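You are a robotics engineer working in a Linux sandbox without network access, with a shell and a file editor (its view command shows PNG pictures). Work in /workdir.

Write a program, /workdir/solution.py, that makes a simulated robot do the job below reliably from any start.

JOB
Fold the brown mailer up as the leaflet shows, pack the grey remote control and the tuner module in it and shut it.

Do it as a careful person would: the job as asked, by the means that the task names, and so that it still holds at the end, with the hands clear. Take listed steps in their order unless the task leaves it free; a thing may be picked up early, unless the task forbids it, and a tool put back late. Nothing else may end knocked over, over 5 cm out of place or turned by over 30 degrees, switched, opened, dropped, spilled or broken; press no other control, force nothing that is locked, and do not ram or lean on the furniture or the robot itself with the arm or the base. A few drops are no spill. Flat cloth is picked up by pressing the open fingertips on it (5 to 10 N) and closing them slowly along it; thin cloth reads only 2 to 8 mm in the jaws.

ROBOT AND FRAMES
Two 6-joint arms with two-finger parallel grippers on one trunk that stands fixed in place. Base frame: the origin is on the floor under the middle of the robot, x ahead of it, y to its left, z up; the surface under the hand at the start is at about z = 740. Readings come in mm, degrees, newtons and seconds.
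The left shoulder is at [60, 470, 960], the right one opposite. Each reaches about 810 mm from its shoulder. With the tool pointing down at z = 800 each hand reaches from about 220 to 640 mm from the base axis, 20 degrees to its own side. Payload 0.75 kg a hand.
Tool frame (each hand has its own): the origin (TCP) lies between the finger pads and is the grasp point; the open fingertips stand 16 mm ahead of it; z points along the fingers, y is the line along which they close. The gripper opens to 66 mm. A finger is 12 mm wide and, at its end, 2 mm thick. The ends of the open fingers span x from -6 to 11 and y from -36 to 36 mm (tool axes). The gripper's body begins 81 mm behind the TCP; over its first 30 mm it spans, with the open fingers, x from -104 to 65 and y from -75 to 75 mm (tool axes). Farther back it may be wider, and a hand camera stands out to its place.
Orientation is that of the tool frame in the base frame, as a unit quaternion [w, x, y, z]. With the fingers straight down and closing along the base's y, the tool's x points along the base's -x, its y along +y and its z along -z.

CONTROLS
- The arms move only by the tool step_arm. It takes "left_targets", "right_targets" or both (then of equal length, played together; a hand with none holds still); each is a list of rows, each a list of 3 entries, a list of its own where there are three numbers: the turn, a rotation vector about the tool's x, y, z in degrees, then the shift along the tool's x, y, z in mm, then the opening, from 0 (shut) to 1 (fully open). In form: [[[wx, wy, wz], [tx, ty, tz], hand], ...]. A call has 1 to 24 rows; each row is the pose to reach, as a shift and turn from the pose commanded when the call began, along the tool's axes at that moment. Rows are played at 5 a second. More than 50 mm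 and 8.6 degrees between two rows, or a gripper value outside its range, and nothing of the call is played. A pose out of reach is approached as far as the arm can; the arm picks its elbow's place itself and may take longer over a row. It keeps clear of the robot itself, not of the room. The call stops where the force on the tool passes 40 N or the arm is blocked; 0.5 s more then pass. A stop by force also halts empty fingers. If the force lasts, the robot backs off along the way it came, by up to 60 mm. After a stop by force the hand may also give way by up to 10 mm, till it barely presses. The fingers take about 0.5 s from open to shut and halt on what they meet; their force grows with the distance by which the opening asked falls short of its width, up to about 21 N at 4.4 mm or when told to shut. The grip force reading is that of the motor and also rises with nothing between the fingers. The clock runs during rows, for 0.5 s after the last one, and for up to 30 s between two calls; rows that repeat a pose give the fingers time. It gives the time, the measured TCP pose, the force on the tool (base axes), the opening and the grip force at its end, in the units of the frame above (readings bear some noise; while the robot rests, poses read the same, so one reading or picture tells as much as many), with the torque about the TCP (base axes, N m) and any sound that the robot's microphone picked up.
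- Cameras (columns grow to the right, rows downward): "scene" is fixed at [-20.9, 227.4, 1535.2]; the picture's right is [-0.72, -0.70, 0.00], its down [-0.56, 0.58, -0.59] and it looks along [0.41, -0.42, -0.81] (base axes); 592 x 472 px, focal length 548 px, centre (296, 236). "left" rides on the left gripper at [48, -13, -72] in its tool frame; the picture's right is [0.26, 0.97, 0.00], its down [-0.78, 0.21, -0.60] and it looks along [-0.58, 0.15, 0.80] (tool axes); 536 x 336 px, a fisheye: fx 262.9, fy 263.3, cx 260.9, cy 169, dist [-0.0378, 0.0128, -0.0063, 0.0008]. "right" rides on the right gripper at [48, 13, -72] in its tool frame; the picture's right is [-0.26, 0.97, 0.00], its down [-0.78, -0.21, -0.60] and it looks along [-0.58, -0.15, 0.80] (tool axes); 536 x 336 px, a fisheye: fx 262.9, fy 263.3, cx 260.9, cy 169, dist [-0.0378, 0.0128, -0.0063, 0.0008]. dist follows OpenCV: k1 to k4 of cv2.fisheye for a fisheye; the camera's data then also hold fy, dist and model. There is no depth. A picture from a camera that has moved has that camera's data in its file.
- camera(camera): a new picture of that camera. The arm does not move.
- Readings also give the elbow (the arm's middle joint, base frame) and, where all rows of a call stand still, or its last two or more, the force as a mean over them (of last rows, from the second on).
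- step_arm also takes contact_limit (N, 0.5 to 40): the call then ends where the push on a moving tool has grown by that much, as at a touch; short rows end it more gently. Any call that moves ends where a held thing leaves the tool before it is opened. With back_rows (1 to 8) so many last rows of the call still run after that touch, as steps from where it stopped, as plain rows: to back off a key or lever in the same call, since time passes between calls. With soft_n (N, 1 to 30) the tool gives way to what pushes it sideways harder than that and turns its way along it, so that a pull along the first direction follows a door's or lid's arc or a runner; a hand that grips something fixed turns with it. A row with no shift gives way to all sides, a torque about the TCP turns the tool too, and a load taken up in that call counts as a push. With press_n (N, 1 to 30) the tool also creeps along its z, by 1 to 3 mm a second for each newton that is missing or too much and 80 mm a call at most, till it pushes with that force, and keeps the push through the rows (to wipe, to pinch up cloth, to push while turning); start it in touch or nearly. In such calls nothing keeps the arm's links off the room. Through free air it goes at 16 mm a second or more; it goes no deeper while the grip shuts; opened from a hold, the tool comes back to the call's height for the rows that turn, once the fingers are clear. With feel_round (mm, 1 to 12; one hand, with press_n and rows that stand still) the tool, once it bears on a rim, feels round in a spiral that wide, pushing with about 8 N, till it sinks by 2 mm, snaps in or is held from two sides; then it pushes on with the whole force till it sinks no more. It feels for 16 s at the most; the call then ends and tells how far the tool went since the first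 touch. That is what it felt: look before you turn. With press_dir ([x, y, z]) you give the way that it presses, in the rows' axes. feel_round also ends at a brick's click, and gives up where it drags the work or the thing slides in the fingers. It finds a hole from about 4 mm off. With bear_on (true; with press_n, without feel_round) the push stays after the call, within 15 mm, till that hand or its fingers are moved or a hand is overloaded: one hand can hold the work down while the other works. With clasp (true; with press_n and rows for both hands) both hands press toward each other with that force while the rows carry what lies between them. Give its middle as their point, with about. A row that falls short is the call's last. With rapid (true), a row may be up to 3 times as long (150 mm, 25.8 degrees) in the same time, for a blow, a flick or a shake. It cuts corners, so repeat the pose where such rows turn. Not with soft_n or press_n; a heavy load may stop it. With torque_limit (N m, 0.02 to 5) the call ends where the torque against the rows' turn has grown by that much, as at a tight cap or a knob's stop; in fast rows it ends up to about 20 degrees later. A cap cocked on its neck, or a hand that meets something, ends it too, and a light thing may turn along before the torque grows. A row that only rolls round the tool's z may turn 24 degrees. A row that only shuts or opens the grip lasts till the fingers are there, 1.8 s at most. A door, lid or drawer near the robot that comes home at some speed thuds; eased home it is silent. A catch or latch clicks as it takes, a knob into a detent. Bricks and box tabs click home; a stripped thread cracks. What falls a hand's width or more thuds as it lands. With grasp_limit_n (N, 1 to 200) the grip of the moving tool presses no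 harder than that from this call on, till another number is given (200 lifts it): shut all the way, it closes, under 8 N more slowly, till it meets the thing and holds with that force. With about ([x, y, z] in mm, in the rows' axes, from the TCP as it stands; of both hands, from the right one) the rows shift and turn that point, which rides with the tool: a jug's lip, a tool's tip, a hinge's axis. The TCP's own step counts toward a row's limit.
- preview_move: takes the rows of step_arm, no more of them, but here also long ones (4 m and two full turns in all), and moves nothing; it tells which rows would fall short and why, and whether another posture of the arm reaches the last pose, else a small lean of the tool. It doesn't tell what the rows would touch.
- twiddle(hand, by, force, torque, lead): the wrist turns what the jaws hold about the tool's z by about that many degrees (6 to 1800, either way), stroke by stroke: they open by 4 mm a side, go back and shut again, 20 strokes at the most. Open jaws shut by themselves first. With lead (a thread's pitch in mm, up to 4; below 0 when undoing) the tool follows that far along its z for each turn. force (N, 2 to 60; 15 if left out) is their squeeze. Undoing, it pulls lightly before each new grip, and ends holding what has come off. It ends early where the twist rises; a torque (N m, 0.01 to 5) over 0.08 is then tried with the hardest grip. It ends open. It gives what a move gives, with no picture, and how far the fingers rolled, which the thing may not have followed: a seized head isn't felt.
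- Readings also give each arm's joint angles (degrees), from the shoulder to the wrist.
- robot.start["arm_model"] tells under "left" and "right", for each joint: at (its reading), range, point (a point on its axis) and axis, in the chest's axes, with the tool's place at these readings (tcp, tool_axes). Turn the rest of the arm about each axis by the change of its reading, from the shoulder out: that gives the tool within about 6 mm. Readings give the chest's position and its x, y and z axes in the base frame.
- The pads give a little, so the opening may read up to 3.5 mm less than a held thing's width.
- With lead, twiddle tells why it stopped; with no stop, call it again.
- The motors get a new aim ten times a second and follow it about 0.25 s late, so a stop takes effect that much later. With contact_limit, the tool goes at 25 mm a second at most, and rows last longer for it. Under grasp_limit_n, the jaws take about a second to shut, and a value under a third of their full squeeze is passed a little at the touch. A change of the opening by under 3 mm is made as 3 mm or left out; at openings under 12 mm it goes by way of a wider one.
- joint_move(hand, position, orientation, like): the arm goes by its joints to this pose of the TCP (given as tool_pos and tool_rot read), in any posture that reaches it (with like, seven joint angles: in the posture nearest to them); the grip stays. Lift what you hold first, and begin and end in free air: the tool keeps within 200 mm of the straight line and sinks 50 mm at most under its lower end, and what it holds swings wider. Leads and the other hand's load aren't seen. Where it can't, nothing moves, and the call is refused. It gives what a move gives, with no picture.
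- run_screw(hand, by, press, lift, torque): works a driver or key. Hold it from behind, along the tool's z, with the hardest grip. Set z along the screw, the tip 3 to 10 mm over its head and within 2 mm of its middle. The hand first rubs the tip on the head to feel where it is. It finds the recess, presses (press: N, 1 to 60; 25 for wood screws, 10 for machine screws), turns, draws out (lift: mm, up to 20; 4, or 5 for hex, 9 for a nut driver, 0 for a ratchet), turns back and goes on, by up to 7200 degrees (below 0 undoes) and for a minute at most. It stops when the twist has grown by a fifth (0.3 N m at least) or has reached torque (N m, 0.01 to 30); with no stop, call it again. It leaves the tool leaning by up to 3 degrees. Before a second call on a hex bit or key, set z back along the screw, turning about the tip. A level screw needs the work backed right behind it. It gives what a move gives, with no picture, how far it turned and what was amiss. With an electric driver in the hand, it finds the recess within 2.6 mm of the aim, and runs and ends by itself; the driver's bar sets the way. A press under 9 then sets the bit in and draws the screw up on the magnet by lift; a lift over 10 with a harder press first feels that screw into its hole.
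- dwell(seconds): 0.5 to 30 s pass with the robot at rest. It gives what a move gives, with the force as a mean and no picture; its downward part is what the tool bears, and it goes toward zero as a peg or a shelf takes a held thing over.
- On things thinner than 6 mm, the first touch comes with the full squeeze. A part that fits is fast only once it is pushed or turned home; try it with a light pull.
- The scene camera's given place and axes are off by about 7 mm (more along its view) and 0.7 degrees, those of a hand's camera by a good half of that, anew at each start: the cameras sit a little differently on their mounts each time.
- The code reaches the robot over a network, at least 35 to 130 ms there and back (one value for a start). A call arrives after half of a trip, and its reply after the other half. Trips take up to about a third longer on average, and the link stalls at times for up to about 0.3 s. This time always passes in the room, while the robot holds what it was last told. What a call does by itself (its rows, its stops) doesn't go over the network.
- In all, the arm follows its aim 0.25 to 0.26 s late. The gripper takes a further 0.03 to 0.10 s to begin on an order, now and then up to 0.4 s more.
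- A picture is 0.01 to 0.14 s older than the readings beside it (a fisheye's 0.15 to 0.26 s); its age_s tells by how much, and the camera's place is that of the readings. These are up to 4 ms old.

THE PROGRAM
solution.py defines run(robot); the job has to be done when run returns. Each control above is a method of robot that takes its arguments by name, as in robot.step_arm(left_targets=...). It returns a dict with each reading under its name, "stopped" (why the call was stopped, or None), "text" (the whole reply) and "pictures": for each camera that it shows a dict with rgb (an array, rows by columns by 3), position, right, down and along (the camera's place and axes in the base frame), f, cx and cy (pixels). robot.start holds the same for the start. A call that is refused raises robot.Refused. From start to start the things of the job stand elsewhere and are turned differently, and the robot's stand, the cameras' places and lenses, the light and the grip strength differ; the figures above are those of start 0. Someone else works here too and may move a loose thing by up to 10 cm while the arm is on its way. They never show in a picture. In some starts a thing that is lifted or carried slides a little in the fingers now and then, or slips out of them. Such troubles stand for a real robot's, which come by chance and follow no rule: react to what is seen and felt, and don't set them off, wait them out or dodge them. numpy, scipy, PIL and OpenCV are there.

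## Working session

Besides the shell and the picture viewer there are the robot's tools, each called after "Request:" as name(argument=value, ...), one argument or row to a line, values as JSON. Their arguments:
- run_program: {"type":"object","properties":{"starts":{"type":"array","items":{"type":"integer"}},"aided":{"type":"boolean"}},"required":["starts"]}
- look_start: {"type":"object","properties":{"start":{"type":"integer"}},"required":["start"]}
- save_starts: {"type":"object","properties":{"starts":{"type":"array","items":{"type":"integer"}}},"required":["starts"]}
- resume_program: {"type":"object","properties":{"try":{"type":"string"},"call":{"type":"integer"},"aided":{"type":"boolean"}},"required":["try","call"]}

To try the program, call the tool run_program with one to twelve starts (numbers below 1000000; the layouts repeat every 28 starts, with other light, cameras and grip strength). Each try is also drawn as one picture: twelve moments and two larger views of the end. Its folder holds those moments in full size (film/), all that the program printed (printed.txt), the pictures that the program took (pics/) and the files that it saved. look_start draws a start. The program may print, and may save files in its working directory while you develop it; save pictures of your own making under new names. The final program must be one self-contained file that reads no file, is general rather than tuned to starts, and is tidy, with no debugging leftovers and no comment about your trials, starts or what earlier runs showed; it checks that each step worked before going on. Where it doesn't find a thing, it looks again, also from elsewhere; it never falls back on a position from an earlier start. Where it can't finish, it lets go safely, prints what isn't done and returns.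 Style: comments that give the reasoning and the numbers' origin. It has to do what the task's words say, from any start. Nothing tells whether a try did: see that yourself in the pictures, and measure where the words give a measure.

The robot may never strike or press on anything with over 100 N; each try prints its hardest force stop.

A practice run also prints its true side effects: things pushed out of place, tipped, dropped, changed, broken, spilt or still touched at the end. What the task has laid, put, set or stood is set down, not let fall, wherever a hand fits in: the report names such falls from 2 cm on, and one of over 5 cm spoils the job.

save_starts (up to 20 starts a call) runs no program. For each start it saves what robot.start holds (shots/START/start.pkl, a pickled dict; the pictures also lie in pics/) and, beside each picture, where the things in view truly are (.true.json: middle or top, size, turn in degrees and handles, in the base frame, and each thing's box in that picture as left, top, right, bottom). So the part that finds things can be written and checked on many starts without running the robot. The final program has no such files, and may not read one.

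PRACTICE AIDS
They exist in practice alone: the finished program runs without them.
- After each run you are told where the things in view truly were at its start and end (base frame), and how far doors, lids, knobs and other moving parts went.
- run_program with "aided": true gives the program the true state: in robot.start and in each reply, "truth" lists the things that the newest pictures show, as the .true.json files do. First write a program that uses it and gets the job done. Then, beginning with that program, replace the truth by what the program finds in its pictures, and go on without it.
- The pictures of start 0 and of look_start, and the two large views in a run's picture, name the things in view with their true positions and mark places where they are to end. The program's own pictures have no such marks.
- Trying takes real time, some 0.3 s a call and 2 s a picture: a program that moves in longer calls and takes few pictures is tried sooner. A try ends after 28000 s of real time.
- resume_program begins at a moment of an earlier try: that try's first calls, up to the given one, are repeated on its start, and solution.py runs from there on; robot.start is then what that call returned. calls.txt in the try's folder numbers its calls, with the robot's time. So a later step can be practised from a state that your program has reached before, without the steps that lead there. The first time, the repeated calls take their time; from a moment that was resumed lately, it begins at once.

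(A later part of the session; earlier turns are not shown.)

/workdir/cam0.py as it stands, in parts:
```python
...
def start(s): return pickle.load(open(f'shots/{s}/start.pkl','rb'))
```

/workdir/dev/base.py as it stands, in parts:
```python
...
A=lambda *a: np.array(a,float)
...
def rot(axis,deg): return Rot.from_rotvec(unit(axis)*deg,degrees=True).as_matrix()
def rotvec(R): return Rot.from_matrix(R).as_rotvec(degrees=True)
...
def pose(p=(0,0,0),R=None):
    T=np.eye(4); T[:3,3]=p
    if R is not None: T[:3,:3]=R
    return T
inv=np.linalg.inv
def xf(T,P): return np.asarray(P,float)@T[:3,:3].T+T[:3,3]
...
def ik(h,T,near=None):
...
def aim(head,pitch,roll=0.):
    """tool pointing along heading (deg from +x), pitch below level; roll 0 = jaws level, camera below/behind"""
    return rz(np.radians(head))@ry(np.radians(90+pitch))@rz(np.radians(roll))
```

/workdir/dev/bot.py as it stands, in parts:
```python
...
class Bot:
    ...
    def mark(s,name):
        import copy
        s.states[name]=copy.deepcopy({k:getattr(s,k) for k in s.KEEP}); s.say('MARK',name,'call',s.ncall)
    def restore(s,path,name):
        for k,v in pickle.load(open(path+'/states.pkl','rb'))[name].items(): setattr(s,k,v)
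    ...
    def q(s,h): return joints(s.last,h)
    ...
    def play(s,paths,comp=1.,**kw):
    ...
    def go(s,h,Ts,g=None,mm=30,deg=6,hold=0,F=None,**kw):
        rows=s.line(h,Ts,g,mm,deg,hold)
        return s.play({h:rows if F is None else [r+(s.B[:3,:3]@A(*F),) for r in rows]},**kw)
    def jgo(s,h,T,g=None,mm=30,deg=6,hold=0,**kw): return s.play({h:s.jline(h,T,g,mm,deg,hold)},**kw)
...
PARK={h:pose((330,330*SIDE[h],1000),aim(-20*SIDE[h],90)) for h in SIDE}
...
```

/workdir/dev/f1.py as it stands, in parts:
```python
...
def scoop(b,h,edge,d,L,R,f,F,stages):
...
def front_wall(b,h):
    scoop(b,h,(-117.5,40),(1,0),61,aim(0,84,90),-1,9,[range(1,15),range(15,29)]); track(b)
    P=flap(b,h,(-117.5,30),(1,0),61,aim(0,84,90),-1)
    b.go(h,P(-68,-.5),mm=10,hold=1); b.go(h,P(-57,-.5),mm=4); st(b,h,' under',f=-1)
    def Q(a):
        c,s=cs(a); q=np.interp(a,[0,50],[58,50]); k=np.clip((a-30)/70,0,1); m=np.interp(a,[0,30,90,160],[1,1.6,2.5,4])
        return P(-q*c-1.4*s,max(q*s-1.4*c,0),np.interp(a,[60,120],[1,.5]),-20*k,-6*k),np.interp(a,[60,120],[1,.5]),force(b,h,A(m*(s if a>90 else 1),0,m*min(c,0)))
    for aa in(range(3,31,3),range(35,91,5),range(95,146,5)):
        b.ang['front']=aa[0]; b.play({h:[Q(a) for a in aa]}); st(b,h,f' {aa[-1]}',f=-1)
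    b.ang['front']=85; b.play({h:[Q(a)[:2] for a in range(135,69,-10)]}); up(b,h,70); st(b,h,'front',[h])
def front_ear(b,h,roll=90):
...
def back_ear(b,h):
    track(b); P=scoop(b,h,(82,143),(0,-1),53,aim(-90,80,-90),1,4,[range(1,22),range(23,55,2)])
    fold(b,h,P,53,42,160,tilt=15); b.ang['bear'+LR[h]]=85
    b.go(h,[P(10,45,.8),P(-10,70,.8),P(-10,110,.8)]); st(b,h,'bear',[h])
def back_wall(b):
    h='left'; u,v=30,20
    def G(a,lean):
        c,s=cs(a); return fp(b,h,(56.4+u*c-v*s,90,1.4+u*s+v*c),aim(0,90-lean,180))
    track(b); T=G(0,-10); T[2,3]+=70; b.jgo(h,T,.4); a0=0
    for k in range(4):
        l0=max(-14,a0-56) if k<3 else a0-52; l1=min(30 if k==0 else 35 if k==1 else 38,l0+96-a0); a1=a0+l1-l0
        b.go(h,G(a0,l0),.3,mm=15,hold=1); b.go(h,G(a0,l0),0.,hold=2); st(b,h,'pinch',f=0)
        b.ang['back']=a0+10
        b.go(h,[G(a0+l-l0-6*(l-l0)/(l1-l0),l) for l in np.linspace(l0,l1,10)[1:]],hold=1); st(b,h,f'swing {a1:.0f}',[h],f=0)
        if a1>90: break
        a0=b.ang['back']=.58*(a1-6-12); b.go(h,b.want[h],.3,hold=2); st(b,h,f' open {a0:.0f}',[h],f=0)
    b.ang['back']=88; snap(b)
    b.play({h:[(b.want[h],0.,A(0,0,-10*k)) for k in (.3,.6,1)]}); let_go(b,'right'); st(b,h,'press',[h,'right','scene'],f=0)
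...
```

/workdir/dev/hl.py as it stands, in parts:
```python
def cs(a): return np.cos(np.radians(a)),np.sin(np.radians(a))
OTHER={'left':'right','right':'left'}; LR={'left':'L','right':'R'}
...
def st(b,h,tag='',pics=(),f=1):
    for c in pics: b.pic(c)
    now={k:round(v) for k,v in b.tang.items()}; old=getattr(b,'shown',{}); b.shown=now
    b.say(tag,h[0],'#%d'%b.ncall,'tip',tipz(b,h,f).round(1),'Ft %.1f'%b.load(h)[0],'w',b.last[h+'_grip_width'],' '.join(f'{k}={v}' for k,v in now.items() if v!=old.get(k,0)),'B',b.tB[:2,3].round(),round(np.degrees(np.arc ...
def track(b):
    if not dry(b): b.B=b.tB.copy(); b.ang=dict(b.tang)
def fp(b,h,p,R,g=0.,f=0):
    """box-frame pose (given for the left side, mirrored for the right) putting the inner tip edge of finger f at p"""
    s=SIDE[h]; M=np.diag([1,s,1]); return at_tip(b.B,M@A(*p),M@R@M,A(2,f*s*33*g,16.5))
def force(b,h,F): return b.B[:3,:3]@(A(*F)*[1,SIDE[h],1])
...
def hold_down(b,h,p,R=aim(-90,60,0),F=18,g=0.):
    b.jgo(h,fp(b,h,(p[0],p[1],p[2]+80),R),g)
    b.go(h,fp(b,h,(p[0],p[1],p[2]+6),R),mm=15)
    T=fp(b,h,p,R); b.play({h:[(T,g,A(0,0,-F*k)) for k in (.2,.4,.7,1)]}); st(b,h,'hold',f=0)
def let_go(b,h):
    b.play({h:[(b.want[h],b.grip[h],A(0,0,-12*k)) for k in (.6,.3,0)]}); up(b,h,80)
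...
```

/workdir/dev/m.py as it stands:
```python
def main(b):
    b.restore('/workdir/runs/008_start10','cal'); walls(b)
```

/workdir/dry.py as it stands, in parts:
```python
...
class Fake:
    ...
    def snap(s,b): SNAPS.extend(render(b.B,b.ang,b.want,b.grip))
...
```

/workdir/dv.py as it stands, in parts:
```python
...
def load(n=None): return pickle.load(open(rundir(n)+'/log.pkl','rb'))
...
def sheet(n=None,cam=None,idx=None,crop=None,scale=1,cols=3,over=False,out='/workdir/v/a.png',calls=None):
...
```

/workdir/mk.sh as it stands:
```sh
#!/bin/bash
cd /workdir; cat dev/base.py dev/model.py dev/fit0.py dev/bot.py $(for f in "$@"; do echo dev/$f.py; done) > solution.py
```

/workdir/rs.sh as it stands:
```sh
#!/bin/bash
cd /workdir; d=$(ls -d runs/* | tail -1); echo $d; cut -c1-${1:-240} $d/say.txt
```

```bash
cd /workdir; cat > tr.py <<'E'
from dv import *
n=int(sys.argv[1]); h=sys.argv[2]; a,b=int(sys.argv[3]),int(sys.argv[4])
for e in load(n):
    if a<=e['ncall']<=b and e['kind']=='move':
        t=e['r'].get('truth'); m=[x for x in (t['things'] if isinstance(t,dict) else t) if x['name']=='brown mailer'] if t else []
        I=inv(e['B']); T=I@e['tool'][h]; W=I@e['want'][h]
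        print(e['ncall'],'tip',xf(T,(2,0,16)).round(1),'want',xf(W,(2,0,16)).round(1),'drot',rotvec(T[:3,:3]@W[:3,:3].T).round(1),[(x['centre'],x['yaw'],x['tilt']) for x in m],{k:round(v) for k,v in e['tang'].items() if k in sys.argv[5:]})
E
python3 tr.py 29 left 121 147 back; python3 -c "
from dv import *
sheet(29,calls=[124,136,142,144],cols=2,scale=.9)"
```

```text
121 tip [88.4 90.5 18.7] want [86.5 90.  21.9] drot [-0.2  0.5  0.5] [([377.0, -4.0, 741.0], -88.0, 0)] {'back': 0}
122 tip [73.5 97.2 29.3] want [67.5 90.  36.1] drot [-0.   0.9  1.5] [([373.0, -2.0, 741.0], -86.0, 0)] {'back': 21}
124 tip [64.7 89.4 29.8] want [67.5 90.  36.1] drot [ 0.1  0.5 -0.3] [([372.0, -2.0, 741.0], -86.0, 0)] {'back': 2}
126 tip [79.9 90.8 27.1] want [80.3 90.  29. ] drot [ 0.1  0.5 -0. ] [([372.0, -2.0, 741.0], -86.0, 0)] {'back': 2}
127 tip [80.9 95.4 26.4] want [80.3 90.  29. ] drot [0.8 1.2 1.1] [([372.0, -2.0, 741.0], -86.0, 0)] {'back': 0}
128 tip [65.4 96.5 39.9] want [55.  90.  37.8] drot [-0.3 -0.1  1.6] [([372.0, -2.0, 741.0], -86.0, 0)] {'back': 30}
130 tip [54.  87.  39.3] want [55.  90.  37.8] drot [-0.4 -0.   0.1] [([372.0, -2.0, 741.0], -86.0, 0)] {'back': 7}
132 tip [74.6 90.9 31. ] want [74.3 90.  33.2] drot [-0.   0.5  0.4] [([372.0, -2.0, 741.0], -86.0, 0)] {'back': 7}
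133 tip [77.  94.5 31.3] want [74.3 90.  33.2] drot [0.3 0.8 0.9] [([374.0, -3.0, 741.0], -87.0, 0)] {'back': 6}
134 tip [56.7 94.9 41.1] want [45.9 90.  36.4] drot [-0.3 -0.4  1.3] [([374.0, -3.0, 741.0], -87.0, 0)] {'back': 40}
136 tip [44.5 89.9 35.2] want [45.9 90.  36.4] drot [0.4 0.1 0. ] [([374.0, -3.0, 741.0], -87.0, 0)] {'back': 9}
138 tip [68.2 90.8 33.4] want [69.5 90.  35.5] drot [-0.1  0.6  0.1] [([374.0, -3.0, 741.0], -87.0, 0)] {'back': 9}
139 tip [69.6 93.3 33.5] want [69.5 90.  35.5] drot [0.4 0.7 0.8] [([374.0, -3.0, 741.0], -87.0, 0)] {'back': 9}
140 tip [47.4 93.4 37.9] want [39.3 90.  33.7] drot [-0.2 -0.4  1.4] [([374.0, -3.0, 741.0], -87.0, 0)] {'back': 47}
142 tip [37.6 89.8 31.9] want [39.3 90.  33.7] drot [0.3 0.  0.1] [([374.0, -3.0, 741.0], -87.0, 0)] {'back': 12}
144 tip [26.3 97.4 15.6] want [39.3 90.  33.7] drot [0.3 3.4 2.4] [([374.0, -3.0, 741.0], -87.0, 0)] {'back': 12}
145 tip [26.2 97.9 14.6] want [39.3 90.  33.7] drot [0.3 3.5 2.4] [([375.0, -2.0, 742.0], -87.0, 0)] {'back': 12}
146 tip [26.1 98.1 14.3] want [39.3 90.  33.7] drot [0.3 3.5 2.4] [([375.0, -2.0, 751.0], -87.0, 9)] {'back': 12}Traceback (most recent call last):
  File "<string>", line 3, in <module>
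    sheet(29,calls=[124,136,142,144],cols=2,scale=.9)
    ~~~~~^^^^^^^^^^^^^^^^^^^^^^^^^^^^^^^^^^^^^^^^^^^^
  File "/workdir/dv.py", line 18, in sheet
    mosaic(ims,out,cols,1)
    ~~~~~~^^^^^^^^^^^^^^^^
  File "/workdir/tools.py", line 5, in mosaic
    h=max(i.shape[0] for i in ims); w=max(i.shape[1] for i in ims)
ValueError: max() iterable argument is empty
```

View /workdir/v/a.png

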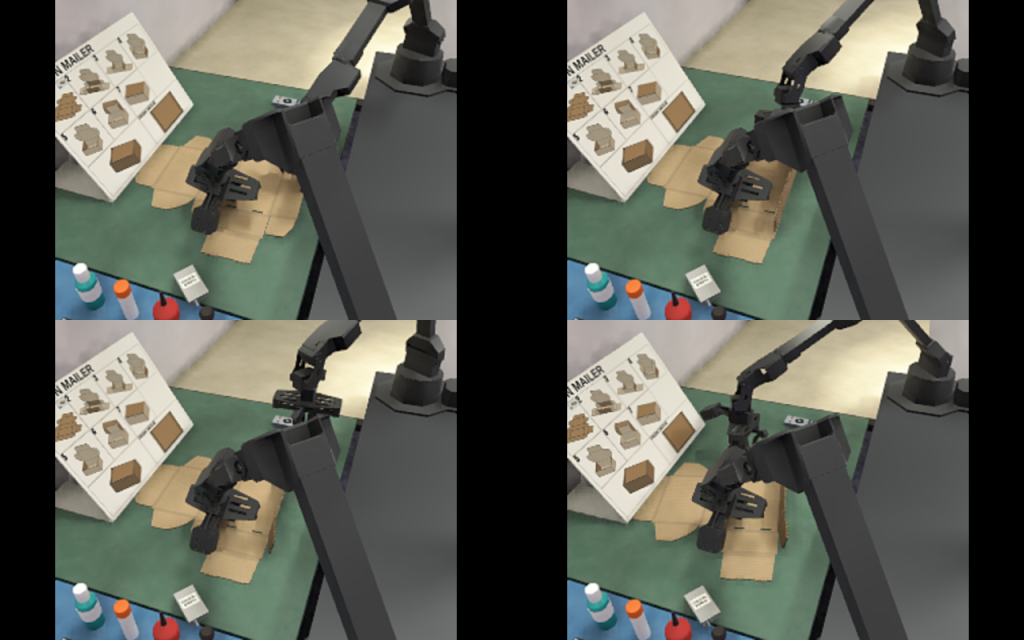

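```bash
cd /workdir; python3 - <<'E'
s=open('dev/f1.py').read()
a=s.index('def back_wall')
s=s[:a]+'''def back_wall(b,h):
    u,v=34,44; r=np.hypot(u,v); e0=np.degrees(np.arctan2(v,u)); o=OTHER[h]
    def G(a,lean):
        c,s=cs(a+e0); R=aim(0,90-lean,180); return fp(b,h,A(56.4+r*c,90,1.4+r*s)+8*R[:,2],R)
    track(b); T=G(0,-14); T[2,3]+=70; b.jgo(h,T,.4)
    b.go(h,G(0,-14),.4,mm=15,hold=1); b.go(h,G(0,-14),0.,hold=2); st(b,h,'pinch',f=0)
    def row(a):
        c,s=cs(a+e0); m=np.interp(a,[0,8,40,55,90],[0,2,2.5,3.5,3.5])
        return G(a,np.interp(a,[0,45,90],[-14,26,28])),0.,force(b,h,(-m*s,0,m*c))
    for aa in (range(2,23,2),range(24,47,2),range(49,68,3),range(70,92,3)):
        b.ang['back']=aa[3]; b.play({h:[row(a) for a in aa]}); st(b,h,f'swing {aa[-1]}',f=0)
    b.ang['back']=90
def prop(b,h):
    track(b); R=aim(-90,45,180); P=lambda y,z,x=0:fp(b,h,(59+x,y,z),R,1.,1 if R[0,1]>0 else -1)
    b.jgo(h,P(170,100,14),1.); b.go(h,[P(100,25,14),P(68,12,14)],mm=15); b.go(h,P(68,9,0),mm=4,hold=1); st(b,h,'prop',f=0)
    b.play({h:[(P(68,5),1.,A(0,0,-12*k)) for k in (.2,.4,.7,1)]}); st(b,h,'prop',[h,OTHER[h]],f=0); snap(b)
HR=aim(-90,60,180)
def walls(b):
    hold_down(b,'left',(35,55,4),HR,F=12); track(b); h='right'
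    front_wall(b,h); b.mark('front'); front_ear(b,h); back_ear(b,h); b.jgo(h,PARK[h]); b.mark('rears')
def walls2(b):
    b.ang.update(b.tang); h='right'
    let_go(b,'left'); track(b); hold_down(b,'left',(-5,42,4),aim(-90,60,180),F=12); back_wall(b,h); b.mark('swing')
    let_go(b,'left'); b.go('left',fp(b,'left',(-5,170,110),HR)); st(b,h,'alone',['left'],f=0); prop(b,'left')
    b.play({h:[(b.want[h],.3)]*3}); st(b,h,'open',f=0); b.go(h,b.want[h]@pose((0,0,-60))); st(b,h,'away',[h,'scene'],f=0); b.mark('back')
'''
open('dev/f1.py','w').write(s)
open('dev/m.py','w').write('''def main(b):
    b.restore('/workdir/runs/029_start10','rears'); walls2(b)
''')
E
./mk.sh hl f1 m; python3 dry.py 10 29 rears
```

```text
['main:438', 'walls2:434', 'back_wall:416', 'jgo:263', 'jline:254'] RuntimeError('right cannot reach [470. -91. 864.] None')
```

View /workdir/v/b.png

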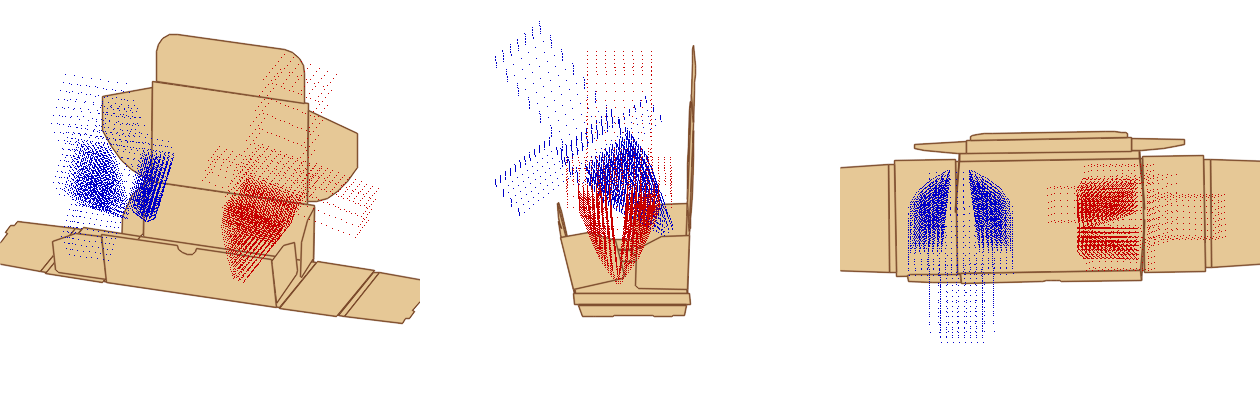

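```bash
cd /workdir; sed -i 's/T=G(0,-14); T\[2,3\]+=70/T=G(0,0); T[2,3]+=60/; s/G(0,-14)/G(0,-8)/g; s/\[-14,26,28\]/[-8,28,28]/' dev/f1.py; ./mk.sh hl f1 m; python3 dry.py 10 29 rears
```

```text
97 ['back_wall:417', 'walls2:434'] 5  margin 9
98 ['back_wall:417', 'walls2:434'] 3  margin 9
99 ['back_wall:422', 'walls2:434'] 11  margin 11
102 ['back_wall:422', 'walls2:434'] 8 rroot/fearR:-1@7 
103 ['let_go:355', 'walls2:435'] 3 lbody/lid:8@0 lbody/wingL:8@0 
104 ['up:348', 'let_go:355'] 3 lbody/lid:8@0 lbody/wingL:8@0 
108 ['prop:426', 'walls2:435'] 10 lbody/lid:1@9 lbody/wingL:-1@9 lbody/innerL:5@9 
109 ['prop:426', 'walls2:435'] 5 lbody/table:5@4 lbody/lid:1@4 lbody/innerL:2@4 lbody/wingL:-1@4 lroot/back:6@4 lroot/wingL:7@4 
110 ['prop:427', 'walls2:435'] 4 lroot/back:6@0 lroot/wingL:8@0 lbody/table:1@0 lbody/lid:1@0 lbody/innerL:-1@0 lbody/wingL:-1@0 
dry ok 22 calls
```

```bash
cd /workdir; cat > dev/f2.py <<'E'
def dr(a): return A(*cs(a))
def side_wall(b,h,X=-16,r=38,N=5,top=44):
    track(b); n=LR[h]
    scoop(b,h,(-3,221),(0,-1),127.7,aim(-90,82,90),-1,N,[np.arange(.5,12.1,.5),np.arange(13,top+1,1.5)]); track(b)
    def put(P,p,g,F=(0,0),x=X): return fp(b,h,(x,*P),aim(-90,p,90),g,1),g,force(b,h,(0,*F))
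    def rise(a):
        return put(A(93.3,1.4)+np.interp(a,[10,60],[118,106])*dr(a)+3.4*dr(a-90),45,0.,.7*dr(a+90))
    b.go(h,put((250,70),60,0.)[0],0.); b.go(h,[put((235,14),45,0.)[0],put((213,12),45,0.)[0]],mm=12); st(b,h,'under')
    for aa in (range(9,61,3),range(63,91,3)):
        b.ang['outer'+n]=aa[0]; b.play({h:[rise(a) for a in aa]}); st(b,h,f' {aa[-1]}')
    def roll(f):
        p=np.interp(f,[90,180,210,240,270],[45,50,62,78,91])
        P=A(93.3,62.5)+6.8*dr(45+f/2)+r*dr(f)+np.interp(f,[130,180],[3.4,1.4])*dr(f-90)
        g=np.clip((96-P[0])/cs(p)[1],0,66)/66
        return put(P,p,g,np.interp(f,[90,100,180,270],[1,2,2,0])*dr(f+90))
    for ff in (range(95,136,4),range(140,181,4),range(184,211,3),range(213,241,3),range(243,262,3)):
        b.ang.update({'outer'+n:90,'top'+n:(ff[3]-90)/2,'inner'+n:(ff[3]-90)/2}); b.play({h:[roll(f) for f in ff]}); st(b,h,f' {ff[-1]}',[OTHER[h]])
    b.mark('rolled')
    b.go(h,fp(b,h,(X,90,24),aim(-90,90,90)),0.,hold=4); st(b,h,'shut',[OTHER[h]])
    b.go(h,b.want[h],.5,hold=3); st(b,h,'open',[OTHER[h]])
E
cat > dev/m.py <<'E'
def main(b):
    b.restore('/workdir/runs/029_start10','rears'); b.ang.update(b.tang); side_wall(b,'right')
E
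./mk.sh hl f1 f2 m; python3 dry.py 10 29 rears
```

```text
['main:458', 'side_wall:444', 'go:262', 'play:219'] RuntimeError('right cannot reach [ 370. -247.  832.] [ 24.09058947  16.41319913 119.99343401  35.22512339  41.7449713  179.14259404] from [  28.70329872   16.79893334  115.55051492   24.37447784   43.71310131 -167.01733483]')
```

```bash
cd /workdir; python3 - <<'E'
from dv import *
st=pickle.load(open('shots/10/start.pkl','rb')); print([(j['range']) for j in st['arm_model']['left']['joints']] if 'joints' in st['arm_model']['left'] else st['arm_model']['left'].keys())
for rl in (90,-90):
  for Y,z,p in[(221,2,82),(213,12,45),(150,90,45),(95,105,45),(50,68,50),(54,48,62),(66,32,78),(85,24,91)]:
    R=aim(-90,p,rl); q=ik('left',pose(A(360,Y,740+z)-R@A(0,0,16),R)); print(rl,Y,z,p,q.round())
E
```

```text
dict_keys(['at', 'range', 'point', 'axis', 'slides', 'tcp', 'tool_axes'])
90 221 2 82 [  36.   28.  116.   12.   32. -154.]
90 213 12 45 [ 19.  32. 127.  86.  42. 121.]
90 150 90 45 [ 29.  20. 122.  76.  40. 147.]
90 95 105 45 [ 37.  22. 115.  72.  37. 158.]
90 50 68 50 [ 43.  30. 106.  65.  31. 169.]
90 54 48 62 [  46.   33.   99.   37.   32. -163.]
90 66 32 78 [  50.   37.   90.   11.   44. -137.]
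90 85 24 91 [  52.   41.   83.   -1.   57. -127.]
-90 221 2 82 [ 36.  28. 116.  12.  32.  26.]
-90 213 12 45 [ 19.  32. 127.  86.  42. -59.]
-90 150 90 45 [ 29.  20. 122.  76.  40. -33.]
-90 95 105 45 [ 37.  22. 115.  72.  37. -22.]
-90 50 68 50 [ 43.  30. 106.  65.  31. -11.]
-90 54 48 62 [46. 33. 99. 37. 32. 17.]
-90 66 32 78 [50. 37. 90. 11. 44. 43.]
-90 85 24 91 [52. 41. 83. -1. 57. 53.]
```

```bash
cd /workdir; python3 - <<'E'
s=open('dev/f2.py').read()
s=s.replace("aim(-90,82,90),-1,N","aim(-90,82,-90),1,N").replace("X=-16","X=-8")
s=s.replace("return fp(b,h,(x,*P),aim(-90,p,90),g,1),g,force(b,h,(0,*F))","return fp(b,h,(x,*P),aim(-90,p,-90)@rot((0,1,0),tilt),g,-1),g,force(b,h,(0,*F))").replace("F=(0,0),x=X)","F=(0,0),x=X,tilt=-25)")
s=s.replace("fp(b,h,(X,90,24),aim(-90,90,90))","put((90,24),90,0.)[0]").replace("st(b,h,'under')","st(b,h,'under',f=-1)").replace("f' {aa[-1]}')","f' {aa[-1]}',f=-1)").replace("[OTHER[h]])","[OTHER[h]],f=-1)")
s=s.replace("st(b,h,f' {ff[-1]}'","snap(b) if ff[-1] in(180,261) else 0; st(b,h,f' {ff[-1]}'")
open('dev/f2.py','w').write(s)
E
./mk.sh hl f1 f2 m; python3 dry.py 10 29 rears
```

```text
['main:458', 'side_wall:444', 'go:262', 'play:219'] RuntimeError('right cannot reach [ 372. -262.  824.] [ 26.31007243  11.17921366 139.48879084 113.6061561   16.65623688 -75.48748755] from [ 28.42534396  10.78573401 134.53101254  70.00542445  14.22760089 -30.91295041]')
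```

View /workdir/v/b.png

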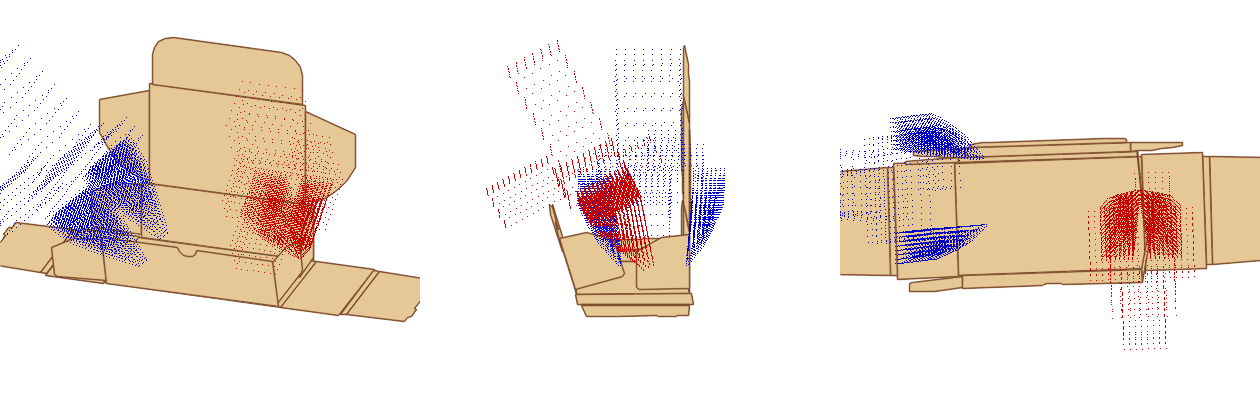

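```bash
cd /workdir; python3 - <<'E'
from dv import *
st=pickle.load(open('shots/10/start.pkl','rb')); print(st['arm_model']['left']['range'], st['arm_model']['right']['range'])
for t in (0,-12,-25):
  for Y,z,p in[(213,12,45),(150,90,45),(95,105,45),(50,68,50),(54,48,62),(66,32,78),(85,24,91)]:
    R=aim(-90,p,-90)@rot((0,1,0),t); q=ik('left',pose(A(365,Y,740+z)-R@A(0,0,16),R)); print(t,Y,z,p,q.round(),R[:,2].round(2))
E
```

```text
[[-175.0, 175.0], [-104.0, 70.0], [0.0, 0.0], [2.0, 178.0], [-175.0, 175.0], [-105.0, 126.0], [-175.0, 175.0]] [[-175.0, 175.0], [-104.0, 70.0], [0.0, 0.0], [2.0, 178.0], [-175.0, 175.0], [-105.0, 126.0], [-175.0, 175.0]]
0 213 12 45 [ 19.  32. 126.  85.  42. -58.] [ 0.   -0.71 -0.71]
0 150 90 45 [ 29.  21. 121.  75.  40. -33.] [ 0.   -0.71 -0.71]
0 95 105 45 [ 36.  23. 114.  72.  37. -22.] [ 0.   -0.71 -0.71]
0 50 68 50 [ 43.  31. 105.  64.  32. -10.] [ 0.   -0.64 -0.77]
0 54 48 62 [46. 33. 98. 37. 33. 17.] [ 0.   -0.47 -0.88]
0 66 32 78 [50. 38. 89. 11. 45. 42.] [ 0.   -0.21 -0.98]
0 85 24 91 [52. 42. 82. -1. 57. 52.] [-0.    0.02 -1.  ]
-12 213 12 45 [ 22.  30. 135. 114.  38. -82.] [ 0.21 -0.69 -0.69]
-12 150 90 45 [ 33.  17. 129. 100.  28. -53.] [ 0.21 -0.69 -0.69]
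-12 95 105 45 [ 41.  19. 122.  94.  23. -40.] [ 0.21 -0.69 -0.69]
-12 50 68 50 [ 48.  28. 112.  85.  16. -27.] [ 0.21 -0.63 -0.75]
-12 54 48 62 [ 51.  30. 106.  28.  16.  29.] [ 0.21 -0.46 -0.86]
-12 66 32 78 [54. 34. 97. -5. 33. 59.] [ 0.21 -0.2  -0.96]
-12 85 24 91 [ 56.  38.  90. -14.  47.  66.] [ 0.21  0.02 -0.98]
-25 213 12 45 [  29.   31.  142.  149.   43. -108.] [ 0.42 -0.64 -0.64]
-25 150 90 45 [ 40.  16. 136. 148.  24. -94.] [ 0.42 -0.64 -0.64]
-25 95 105 45 [ 48.  17. 127. 155.  16. -95.] [ 0.42 -0.64 -0.64]
-25 50 68 50 [  54.   27.  117.  180.   10. -117.] [ 0.42 -0.58 -0.69]
-25 54 48 62 [ 57.  29. 111. -66.   7. 127.] [ 0.42 -0.43 -0.8 ]
-25 66 32 78 [ 60.  33. 103. -38.  26.  94.] [ 0.42 -0.19 -0.89]
-25 85 24 91 [ 61.  36.  97. -36.  40.  87.] [ 0.42  0.02 -0.91]
```

```bash
cd /workdir; python3 - <<'E'
s=open('dev/f2.py').read()
a=s.index('    def rise'); e=s.index('    def roll')
s=s[:a]+'''    def rise(a):
        return put(A(93.3,1.4)+np.interp(a,[10,40,90],[123,118,110])*dr(a)+5*dr(a-90),np.interp(a,[30,55],[55,73]),0.,1.0*dr(a+90),tilt=np.interp(a,[45,72],[0,-25]))
    b.go(h,put((250,70),70,0.,tilt=0)[0],0.); b.go(h,[put((240,9),55,0.,tilt=0)[0]],mm=12,hold=1); b.go(h,rise(6)[0],mm=8); st(b,h,'under',f=-1)
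    for aa in (range(8,31,2),range(33,61,3),range(63,91,3)):
        b.ang['outer'+n]=aa[0]; b.play({h:[rise(a) for a in aa]}); st(b,h,f' {aa[-1]}',f=-1)
'''+s[e:]
s=s.replace("[45,50,62,78,91]","[73,73,74,80,91]").replace("r=38","r=40")
open('dev/f2.py','w').write(s)
E
./mk.sh hl f1 f2 m; python3 dry.py 10 29 rears
```

```text
105 ['side_wall:453', 'main:458'] 11 rroot/innerR:3@10 
107 ['side_wall:453', 'main:458'] 11 rroot/innerR:5@10 
113 ['side_wall:453', 'main:458'] 7 rroot/outerR:7@6 rroot/topR:7@6 rroot/innerR:6@6 
115 ['side_wall:455', 'main:458'] 5 rroot/fearR:-1@0 rroot/outerR:-0@0 rroot/topR:-0@0 rroot/innerR:-1@0 
dry ok 21 calls
```

View /workdir/v/b.png

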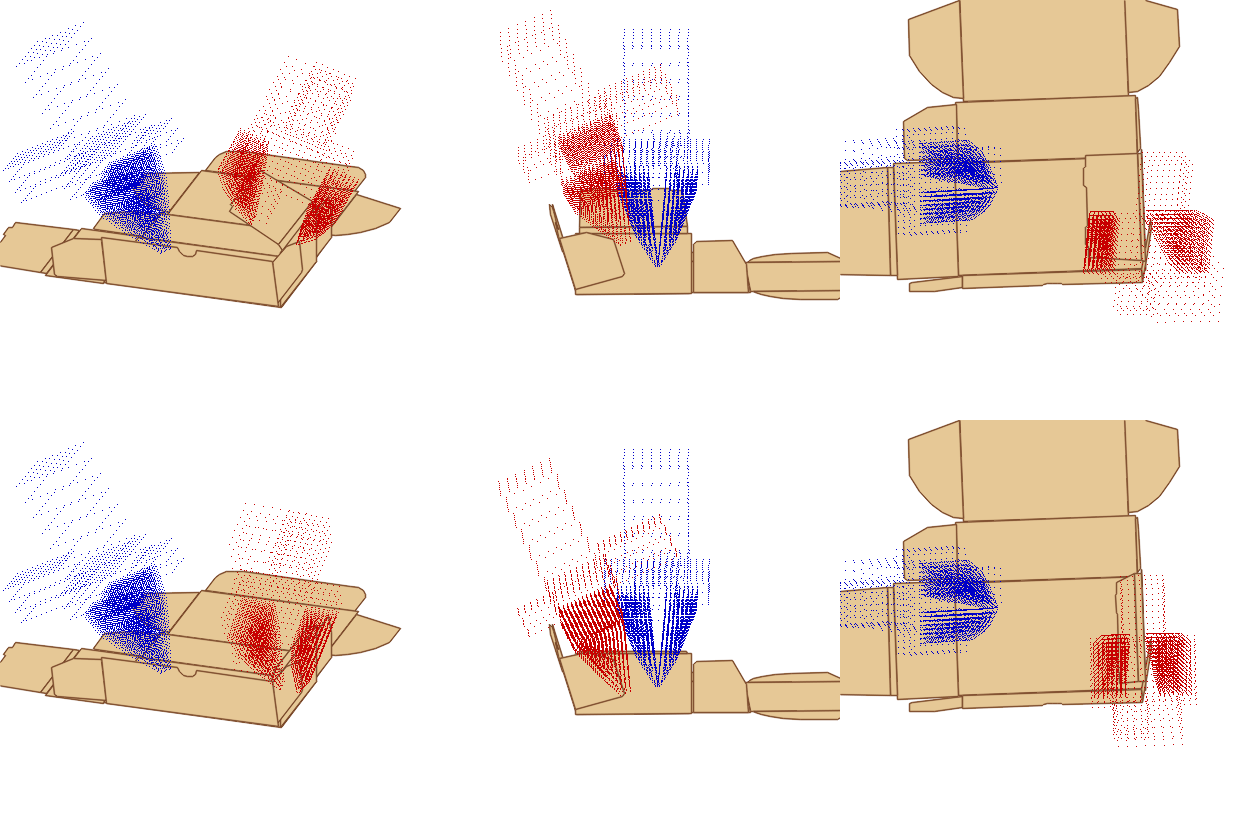

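Request:
resume_program(
  try="029_start10",
  call=90,
  aided=true,
)

```text
start 10: the program ran to its end; ended at 232 s after 29 calls; force stops 0; side effects: mailer is still touched; picture: runs/030_start10/film.png
truly, at the start (base frame, mm): brown mailer middle [372.0, -4.0, 741.0], turned -90.0 degrees; grey remote control middle [371.0, -353.0, 749.0], turned 87.0 degrees; brown mailer inside top [376.0, -3.0, 743.0], turned -90.0 degrees; tuner module middle [395.0, 300.0, 748.0], turned 51.0 degrees; brown mailer right front ear middle [287.0, -119.0, 741.0], turned to -0.0 degrees (shut 90.0, open 0.0); brown mailer right outer wall middle [372.0, -128.0, 741.0], turned to -0.0 degrees (shut 90.0, open 0.0); brown mailer right wall top middle [373.0, -161.0, 741.0], turned to 0.0 degrees (shut 90.0, open 0.0); brown mailer right inner wall middle [373.0, -195.0, 741.0], turned to 0.0 degrees (shut 90.0, open 0.0); brown mailer left front ear middle [285.0, 111.0, 741.0], turned to -0.0 degrees (shut 90.0, open 0.0); brown mailer front wall middle [285.0, -4.0, 741.0], turned to 0.0 degrees (shut 90.0, open 0.0); brown mailer left outer wall middle [371.0, 120.0, 741.0], turned to -0.0 degrees (shut 90.0, open 0.0); brown mailer right back ear middle [458.0, -118.0, 741.0], turned to 0.0 degrees (shut 90.0, open 0.0); brown mailer left wall top middle [370.0, 154.0, 741.0], turned to 0.0 degrees (shut 90.0, open 0.0); brown mailer left inner wall middle [370.0, 188.0, 741.0], turned to 0.0 degrees (shut 90.0, open 0.0); brown mailer back wall middle [459.0, -3.0, 741.0], turned to -0.0 degrees (shut 90.0, open 0.0); brown mailer left back ear middle [456.0, 112.0, 741.0], turned to 0.0 degrees (shut 90.0, open 0.0)
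truly, at the end (base frame, mm): brown mailer middle [375.0, -4.0, 741.0], turned -89.0 degrees; grey remote control middle [371.0, -353.0, 749.0], turned 87.0 degrees; brown mailer inside top [379.0, -4.0, 743.0], turned -89.0 degrees; tuner module middle [395.0, 300.0, 748.0], turned 51.0 degrees; brown mailer right front ear middle [334.0, -99.0, 777.0], turned to 78.7 degrees (shut 90.0, open 0.0); brown mailer right outer wall middle [376.0, -128.0, 742.0], turned to 0.2 degrees (shut 90.0, open 0.0); brown mailer left outer wall middle [373.0, 120.0, 742.0], turned to 0.0 degrees (shut 90.0, open 0.0); brown mailer left back ear middle [459.0, 112.0, 742.0], turned to 0.2 degrees (shut 90.0, open 0.0); brown mailer right wall top middle [376.0, -162.0, 742.0], turned to 1.2 degrees (shut 90.0, open 0.0); brown mailer back wall middle [462.0, -3.0, 741.0], turned to 0.0 degrees (shut 90.0, open 0.0); brown mailer right back ear middle [461.0, -94.0, 766.0], turned to 87.2 degrees (shut 90.0, open 0.0); brown mailer left wall top middle [373.0, 154.0, 742.0], turned to -0.0 degrees (shut 90.0, open 0.0); brown mailer front wall middle [309.0, -4.0, 770.0], turned to 72.7 degrees (shut 90.0, open 0.0); brown mailer right inner wall middle [376.0, -195.0, 742.0], turned to -1.1 degrees (shut 90.0, open 0.0); brown mailer left front ear middle [306.0, 110.0, 769.0], turned to -5.7 degrees (shut 90.0, open 0.0); brown mailer left inner wall middle [373.0, 187.0, 742.0], turned to -0.0 degrees (shut 90.0, open 0.0)
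truly, parts that move: brown mailer right front ear turns from 90 (shut) to 0 (open) degrees: -0 at the start, -15.9 to 151.3 on the way, 78.7 at the end; brown mailer right outer wall turns from 90 (shut) to 0 (open) degrees: -0 at the start, -0 to 0.4 on the way, 0.2 at the end; brown mailer right wall top turns from 90 (shut) to 0 (open) degrees: 0 at the start, 0 to 11.7 on the way, 1.2 at the end; brown mailer right inner wall turns from 90 (shut) to 0 (open) degrees: 0 at the start, -1.3 to 11.6 on the way, -1.1 at the end; brown mailer left front ear turns from 90 (shut) to 0 (open) degrees: -0 at the start, -15.9 to 0.1 on the way, -5.7 at the end; brown mailer front wall turns from 90 (shut) to 0 (open) degrees: 0 at the start, 0 to 143.3 on the way, 72.7 at the end; brown mailer left outer wall turns from 90 (shut) to 0 (open) degrees: -0 at the start, -0 to 0.2 on the way, 0 at the end; brown mailer right back ear turns from 90 (shut) to 0 (open) degrees: 0 at the start, 0 to 166.2 on the way, 87.2 at the end
```

```bash
cd /workdir; ./rs.sh 150
```

```text
runs/030_start10
shut r #94 tip [ -4.6 220.6  -0.3] Ft 3.8 w 61.6 fearL=-6 fearR=79 front=73 bearR=87 B [376.  -4.] 2
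 12.0 3.2 r #95 tip [ -5.5 215.6  24.4] Ft 3.8 w 60.2 topR=12 innerR=12 B [376.  -4.] 2
 44.5 0.1 r #96 tip [-13.6 142.6  90.4] Ft 0.1 w 0.3 topR=1 innerR=-1 B [376.  -4.] 2
 off r #99 tip [ -3.4 228.3  89.7] Ft 0.2 w 66.1  B [376.  -4.] 2
under r #102 tip [ -9.2 212.4   9.5] Ft -0.3 w 0.0  B [376.  -4.] 2
 30 r #103 tip [-10.3 195.   59.2] Ft 0.0 w 0.0  B [376.  -4.] 2
 60 r #104 tip [-11.8 148.9  99.9] Ft -0.6 w 0.0  B [376.  -4.] 2
 90 r #105 tip [-11.5  93.7 110.8] Ft -0.2 w 0.0  B [376.  -4.] 2
 135 r #107 tip [-13.5  59.9  97.9] Ft 0.1 w 33.0  B [376.  -4.] 2
 180 r #109 tip [-8.1 47.8 68.4] Ft 0.2 w 49.8 fearR=80 front=76 B [376.  -4.] 2
 208 r #111 tip [ 4.5 57.6 53. ] Ft 1.8 w 46.8 fearR=72 front=92 B [376.  -4.] 2
 240 r #113 tip [-5.4 69.6 28.9] Ft 0.4 w 31.1 fearR=76 front=74 B [375.  -4.] 1
 261 r #115 tip [-5.1 81.5 24. ] Ft 0.6 w 17.4 fearR=79 front=73 B [375.  -4.] 1
MARK rolled call 115
shut r #117 tip [-4.5 91.9 24.3] Ft 0.7 w 0.6 fearR=86 B [375.  -4.] 1
open r #119 tip [-8.9 72.3 23.3] Ft -0.2 w 32.8 fearR=79 B [375.  -4.] 1
```

```bash
cd /workdir; python3 - <<'E'
s=open('dev/f2.py').read()
s=s.replace("127.7,aim(-90,82,-90),1,N,[np.arange(.5,12.1,.5),np.arange(13,top+1,1.5)]); track(b)","63.5,aim(-90,82,-90),1,N,[range(1,22),range(22,top+1,1)]); track(b)").replace("N=5,top=44","N=9,top=45")
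s=s.replace("    def put(","    b.mark('scooped')\n    def put(")
s=s.replace("b.go(h,[put((240,9),55,0.,tilt=0)[0]],mm=12,hold=1); b.go(h,rise(6)[0],mm=8)","b.go(h,[put((232,2),55,0.,tilt=0)[0]],mm=12,hold=1); b.go(h,put((214,2),55,0.,tilt=0)[0],mm=8)").replace("range(8,31,2)","range(4,31,2)")
open('dev/f2.py','w').write(s)
E
./mk.sh hl f1 f2 m; python3 dry.py 10 29 rears | tail -1
```

```text
dry ok 21 calls
```

Request:
resume_program(
  try="029_start10",
  call=90,
  aided=true,
)

```text
start 10: the program ran to its end; ended at 232 s after 29 calls; force stops 0; side effects: mailer is still touched; picture: runs/031_start10/film.png
truly, at the start (base frame, mm): brown mailer middle [372.0, -4.0, 741.0], turned -90.0 degrees; grey remote control middle [371.0, -353.0, 749.0], turned 87.0 degrees; brown mailer inside top [376.0, -3.0, 743.0], turned -90.0 degrees; tuner module middle [395.0, 300.0, 748.0], turned 51.0 degrees; brown mailer right front ear middle [287.0, -119.0, 741.0], turned to -0.0 degrees (shut 90.0, open 0.0); brown mailer right outer wall middle [372.0, -128.0, 741.0], turned to -0.0 degrees (shut 90.0, open 0.0); brown mailer right wall top middle [373.0, -161.0, 741.0], turned to 0.0 degrees (shut 90.0, open 0.0); brown mailer right inner wall middle [373.0, -195.0, 741.0], turned to 0.0 degrees (shut 90.0, open 0.0); brown mailer left front ear middle [285.0, 111.0, 741.0], turned to -0.0 degrees (shut 90.0, open 0.0); brown mailer front wall middle [285.0, -4.0, 741.0], turned to 0.0 degrees (shut 90.0, open 0.0); brown mailer left outer wall middle [371.0, 120.0, 741.0], turned to -0.0 degrees (shut 90.0, open 0.0); brown mailer right back ear middle [458.0, -118.0, 741.0], turned to 0.0 degrees (shut 90.0, open 0.0); brown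 mailer left wall top middle [370.0, 154.0, 741.0], turned to 0.0 degrees (shut 90.0, open 0.0); brown mailer left inner wall middle [370.0, 188.0, 741.0], turned to 0.0 degrees (shut 90.0, open 0.0); brown mailer back wall middle [459.0, -3.0, 741.0], turned to -0.0 degrees (shut 90.0, open 0.0); brown mailer left back ear middle [456.0, 112.0, 741.0], turned to 0.0 degrees (shut 90.0, open 0.0)
truly, at the end (base frame, mm): brown mailer middle [374.0, -1.0, 741.0], turned -90.0 degrees; grey remote control middle [371.0, -353.0, 749.0], turned 87.0 degrees; brown mailer inside top [378.0, -1.0, 743.0], turned -90.0 degrees; tuner module middle [395.0, 300.0, 748.0], turned 51.0 degrees; brown mailer right front ear middle [332.0, -96.0, 777.0], turned to 78.7 degrees (shut 90.0, open 0.0); brown mailer right outer wall middle [374.0, -125.0, 742.0], turned to 0.2 degrees (shut 90.0, open 0.0); brown mailer left outer wall middle [375.0, 123.0, 742.0], turned to 0.0 degrees (shut 90.0, open 0.0); brown mailer left back ear middle [460.0, 113.0, 742.0], turned to 0.2 degrees (shut 90.0, open 0.0); brown mailer right wall top middle [374.0, -159.0, 742.0], turned to 0.8 degrees (shut 90.0, open 0.0); brown mailer back wall middle [461.0, -2.0, 742.0], turned to 0.0 degrees (shut 90.0, open 0.0); brown mailer right back ear middle [460.0, -93.0, 766.0], turned to 87.1 degrees (shut 90.0, open 0.0); brown mailer right inner wall middle [374.0, -188.0, 758.0], turned to 31.5 degrees (shut 90.0, open 0.0); brown mailer left wall top middle [375.0, 157.0, 742.0], turned to -0.0 degrees (shut 90.0, open 0.0); brown mailer front wall middle [308.0, -1.0, 770.0], turned to 71.9 degrees (shut 90.0, open 0.0); brown mailer left front ear middle [307.0, 114.0, 768.0], turned to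 -5.7 degrees (shut 90.0, open 0.0); brown mailer left inner wall middle [375.0, 190.0, 742.0], turned to -0.0 degrees (shut 90.0, open 0.0)
truly, parts that move: brown mailer right front ear turns from 90 (shut) to 0 (open) degrees: -0 at the start, -0 to 85.3 on the way, 78.7 at the end; brown mailer right outer wall turns from 90 (shut) to 0 (open) degrees: -0 at the start, -0.1 to 0.2 on the way, 0.2 at the end; brown mailer right wall top turns from 90 (shut) to 0 (open) degrees: 0 at the start, 0 to 7.8 on the way, 0.8 at the end; brown mailer right inner wall turns from 90 (shut) to 0 (open) degrees: 0 at the start, 0 to 61.9 on the way, 31.5 at the end; brown mailer left front ear turns from 90 (shut) to 0 (open) degrees: -0 at the start, -5.8 to -0 on the way, -5.7 at the end; brown mailer front wall turns from 90 (shut) to 0 (open) degrees: 0 at the start, 0 to 91.6 on the way, 71.9 at the end; brown mailer left outer wall turns from 90 (shut) to 0 (open) degrees: -0 at the start, -0 to -0 on the way, 0 at the end; brown mailer right back ear turns from 90 (shut) to 0 (open) degrees: 0 at the start, 0 to 87.3 on the way, 87.1 at the end
```

```bash
cd /workdir; ./rs.sh 150
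```

```text
runs/031_start10
shut r #94 tip [ -4.6 220.5  -0.2] Ft 6.6 w 61.3 fearL=-6 fearR=79 front=73 bearR=87 B [376.  -4.] 2
 21 7.3 r #95 tip [ -9.5 215.6  17.5] Ft 6.4 w 56.8 topR=8 innerR=9 B [376.  -2.] 1
 45 3.7 r #96 tip [ -8.8 186.8  52.8] Ft 3.4 w 43.4 topR=1 innerR=62 B [376.  -2.] 1
 off r #99 tip [ -3.7 228.3  45.7] Ft -0.2 w 65.8 innerR=32 B [376.  -2.] 1
MARK scooped call 99
under r #102 tip [ -9.8 210.8   3. ] Ft -0.1 w 0.0  B [376.  -2.] 1
 30 r #103 tip [ -9.7 194.8  58.2] Ft -0.2 w 0.0  B [376.  -2.] 1
 60 r #104 tip [-10.3 150.2 100. ] Ft -0.0 w 0.0  B [376.  -2.] 1
 90 r #105 tip [-11.5  94.4 110.6] Ft -0.3 w 0.0  B [376.  -2.] 1
 135 r #107 tip [-13.7  59.7  98.5] Ft 0.0 w 33.0  B [376.  -2.] 1
 180 r #109 tip [-9.  47.3 68.4] Ft -0.1 w 49.8 fearR=80 front=75 B [376.  -2.] 1
 208 r #111 tip [ 3.8 57.1 52.9] Ft 1.8 w 46.8 fearR=72 front=92 B [376.  -2.] 1
 240 r #113 tip [-5.4 69.7 29.5] Ft 0.4 w 30.8 fearR=76 front=73 B [374.  -1.] 0
 261 r #115 tip [-5.3 80.6 23.7] Ft 0.7 w 18.8 fearR=78 B [374.  -1.] 0
MARK rolled call 115
shut r #117 tip [-4.5 91.6 24.3] Ft 0.8 w 0.6 fearR=85 front=72 B [374.  -1.] 0
open r #119 tip [-9.7 71.9 22.5] Ft -0.3 w 32.8 fearR=79 B [374.  -1.] 0
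```

```bash
cd /workdir; cat > dev/f2.py <<'E'
def dr(a): return A(*cs(a))
def side_scoop(b,h,N=9,top=42):
    track(b); scoop(b,h,(-3,221),(0,-1),60,aim(-90,82,-90),1,N,[range(1,22),range(22,top+1,1)]); track(b); b.mark('scooped')
def side_wall(b,h,X=-8,r=42):
    track(b); n=LR[h]
    def put(P,p,g,F=(0,0),x=X,tilt=-25): return fp(b,h,(x,*P),aim(-90,p,-90)@rot((0,1,0),tilt),g,-1),g,force(b,h,(0,*F))
    def rise(a):
        return put(A(93.3,1.4)+np.interp(a,[0,30,90],[108,104,103])*dr(a+12),np.interp(a,[15,45],[45,73]),0.,1.0*dr(a+110),tilt=np.interp(a,[35,60],[0,-25]))
    b.go(h,put((235,60),55,0.,tilt=0)[0],0.); b.go(h,[put((228,9),45,0.,tilt=0)[0]],mm=12,hold=1); b.go(h,put((203,9),45,0.,tilt=0)[0],mm=8); st(b,h,'under',f=-1)
    for aa in (range(-4,16,2),range(16,37,2),range(38,61,2),range(63,91,3)):
        b.ang['outer'+n]=aa[0]; b.play({h:[rise(a) for a in aa]}); st(b,h,f' {aa[-1]}',f=-1)
    def roll(f):
        p=np.interp(f,[90,180,210,240,270],[73,73,74,80,91])
        P=A(93.3,62.5)+6.8*dr(45+f/2)+np.interp(f,[130,180],[36,r])*dr(f)+np.interp(f,[130,180],[3.4,1.4])*dr(f-90)
        g=np.clip((96-P[0])/cs(p)[1],0,66)/66
        return put(P,p,g,np.interp(f,[90,100,180,270],[1,2,2,0])*dr(f+90))
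    for ff in (range(135,156,3),range(159,181,3),range(184,211,3),range(213,241,3),range(243,262,3)):
        b.ang.update({'outer'+n:90,'top'+n:(ff[3]-90)/2,'inner'+n:(ff[3]-90)/2}); b.play({h:[roll(f) for f in ff]}); st(b,h,f' {ff[-1]}',[OTHER[h]],f=-1)
    b.mark('rolled')
    b.go(h,put((90,24),90,0.)[0],0.,hold=4); st(b,h,'shut',[OTHER[h]],f=-1)
    b.go(h,b.want[h],.5,hold=3); st(b,h,'open',[OTHER[h]],f=-1)
E
cat > dev/m.py <<'E'
def main(b):
    b.restore('/workdir/runs/031_start10','scooped'); b.ang.update(b.tang); side_wall(b,'right')
E
./mk.sh hl f1 f2 m; python3 dry.py 10 31 scooped
```

```text
105 ['side_wall:447', 'main:459'] 10 rroot/innerR:2@6 
114 ['side_wall:454', 'main:459'] 7 rroot/fearR:1@6 rroot/outerR:7@6 rroot/topR:7@6 rroot/innerR:6@6 
116 ['side_wall:456', 'main:459'] 5 rroot/fearR:-1@0 rroot/outerR:-0@0 rroot/topR:-0@0 rroot/innerR:-1@0 
dry ok 14 calls
```

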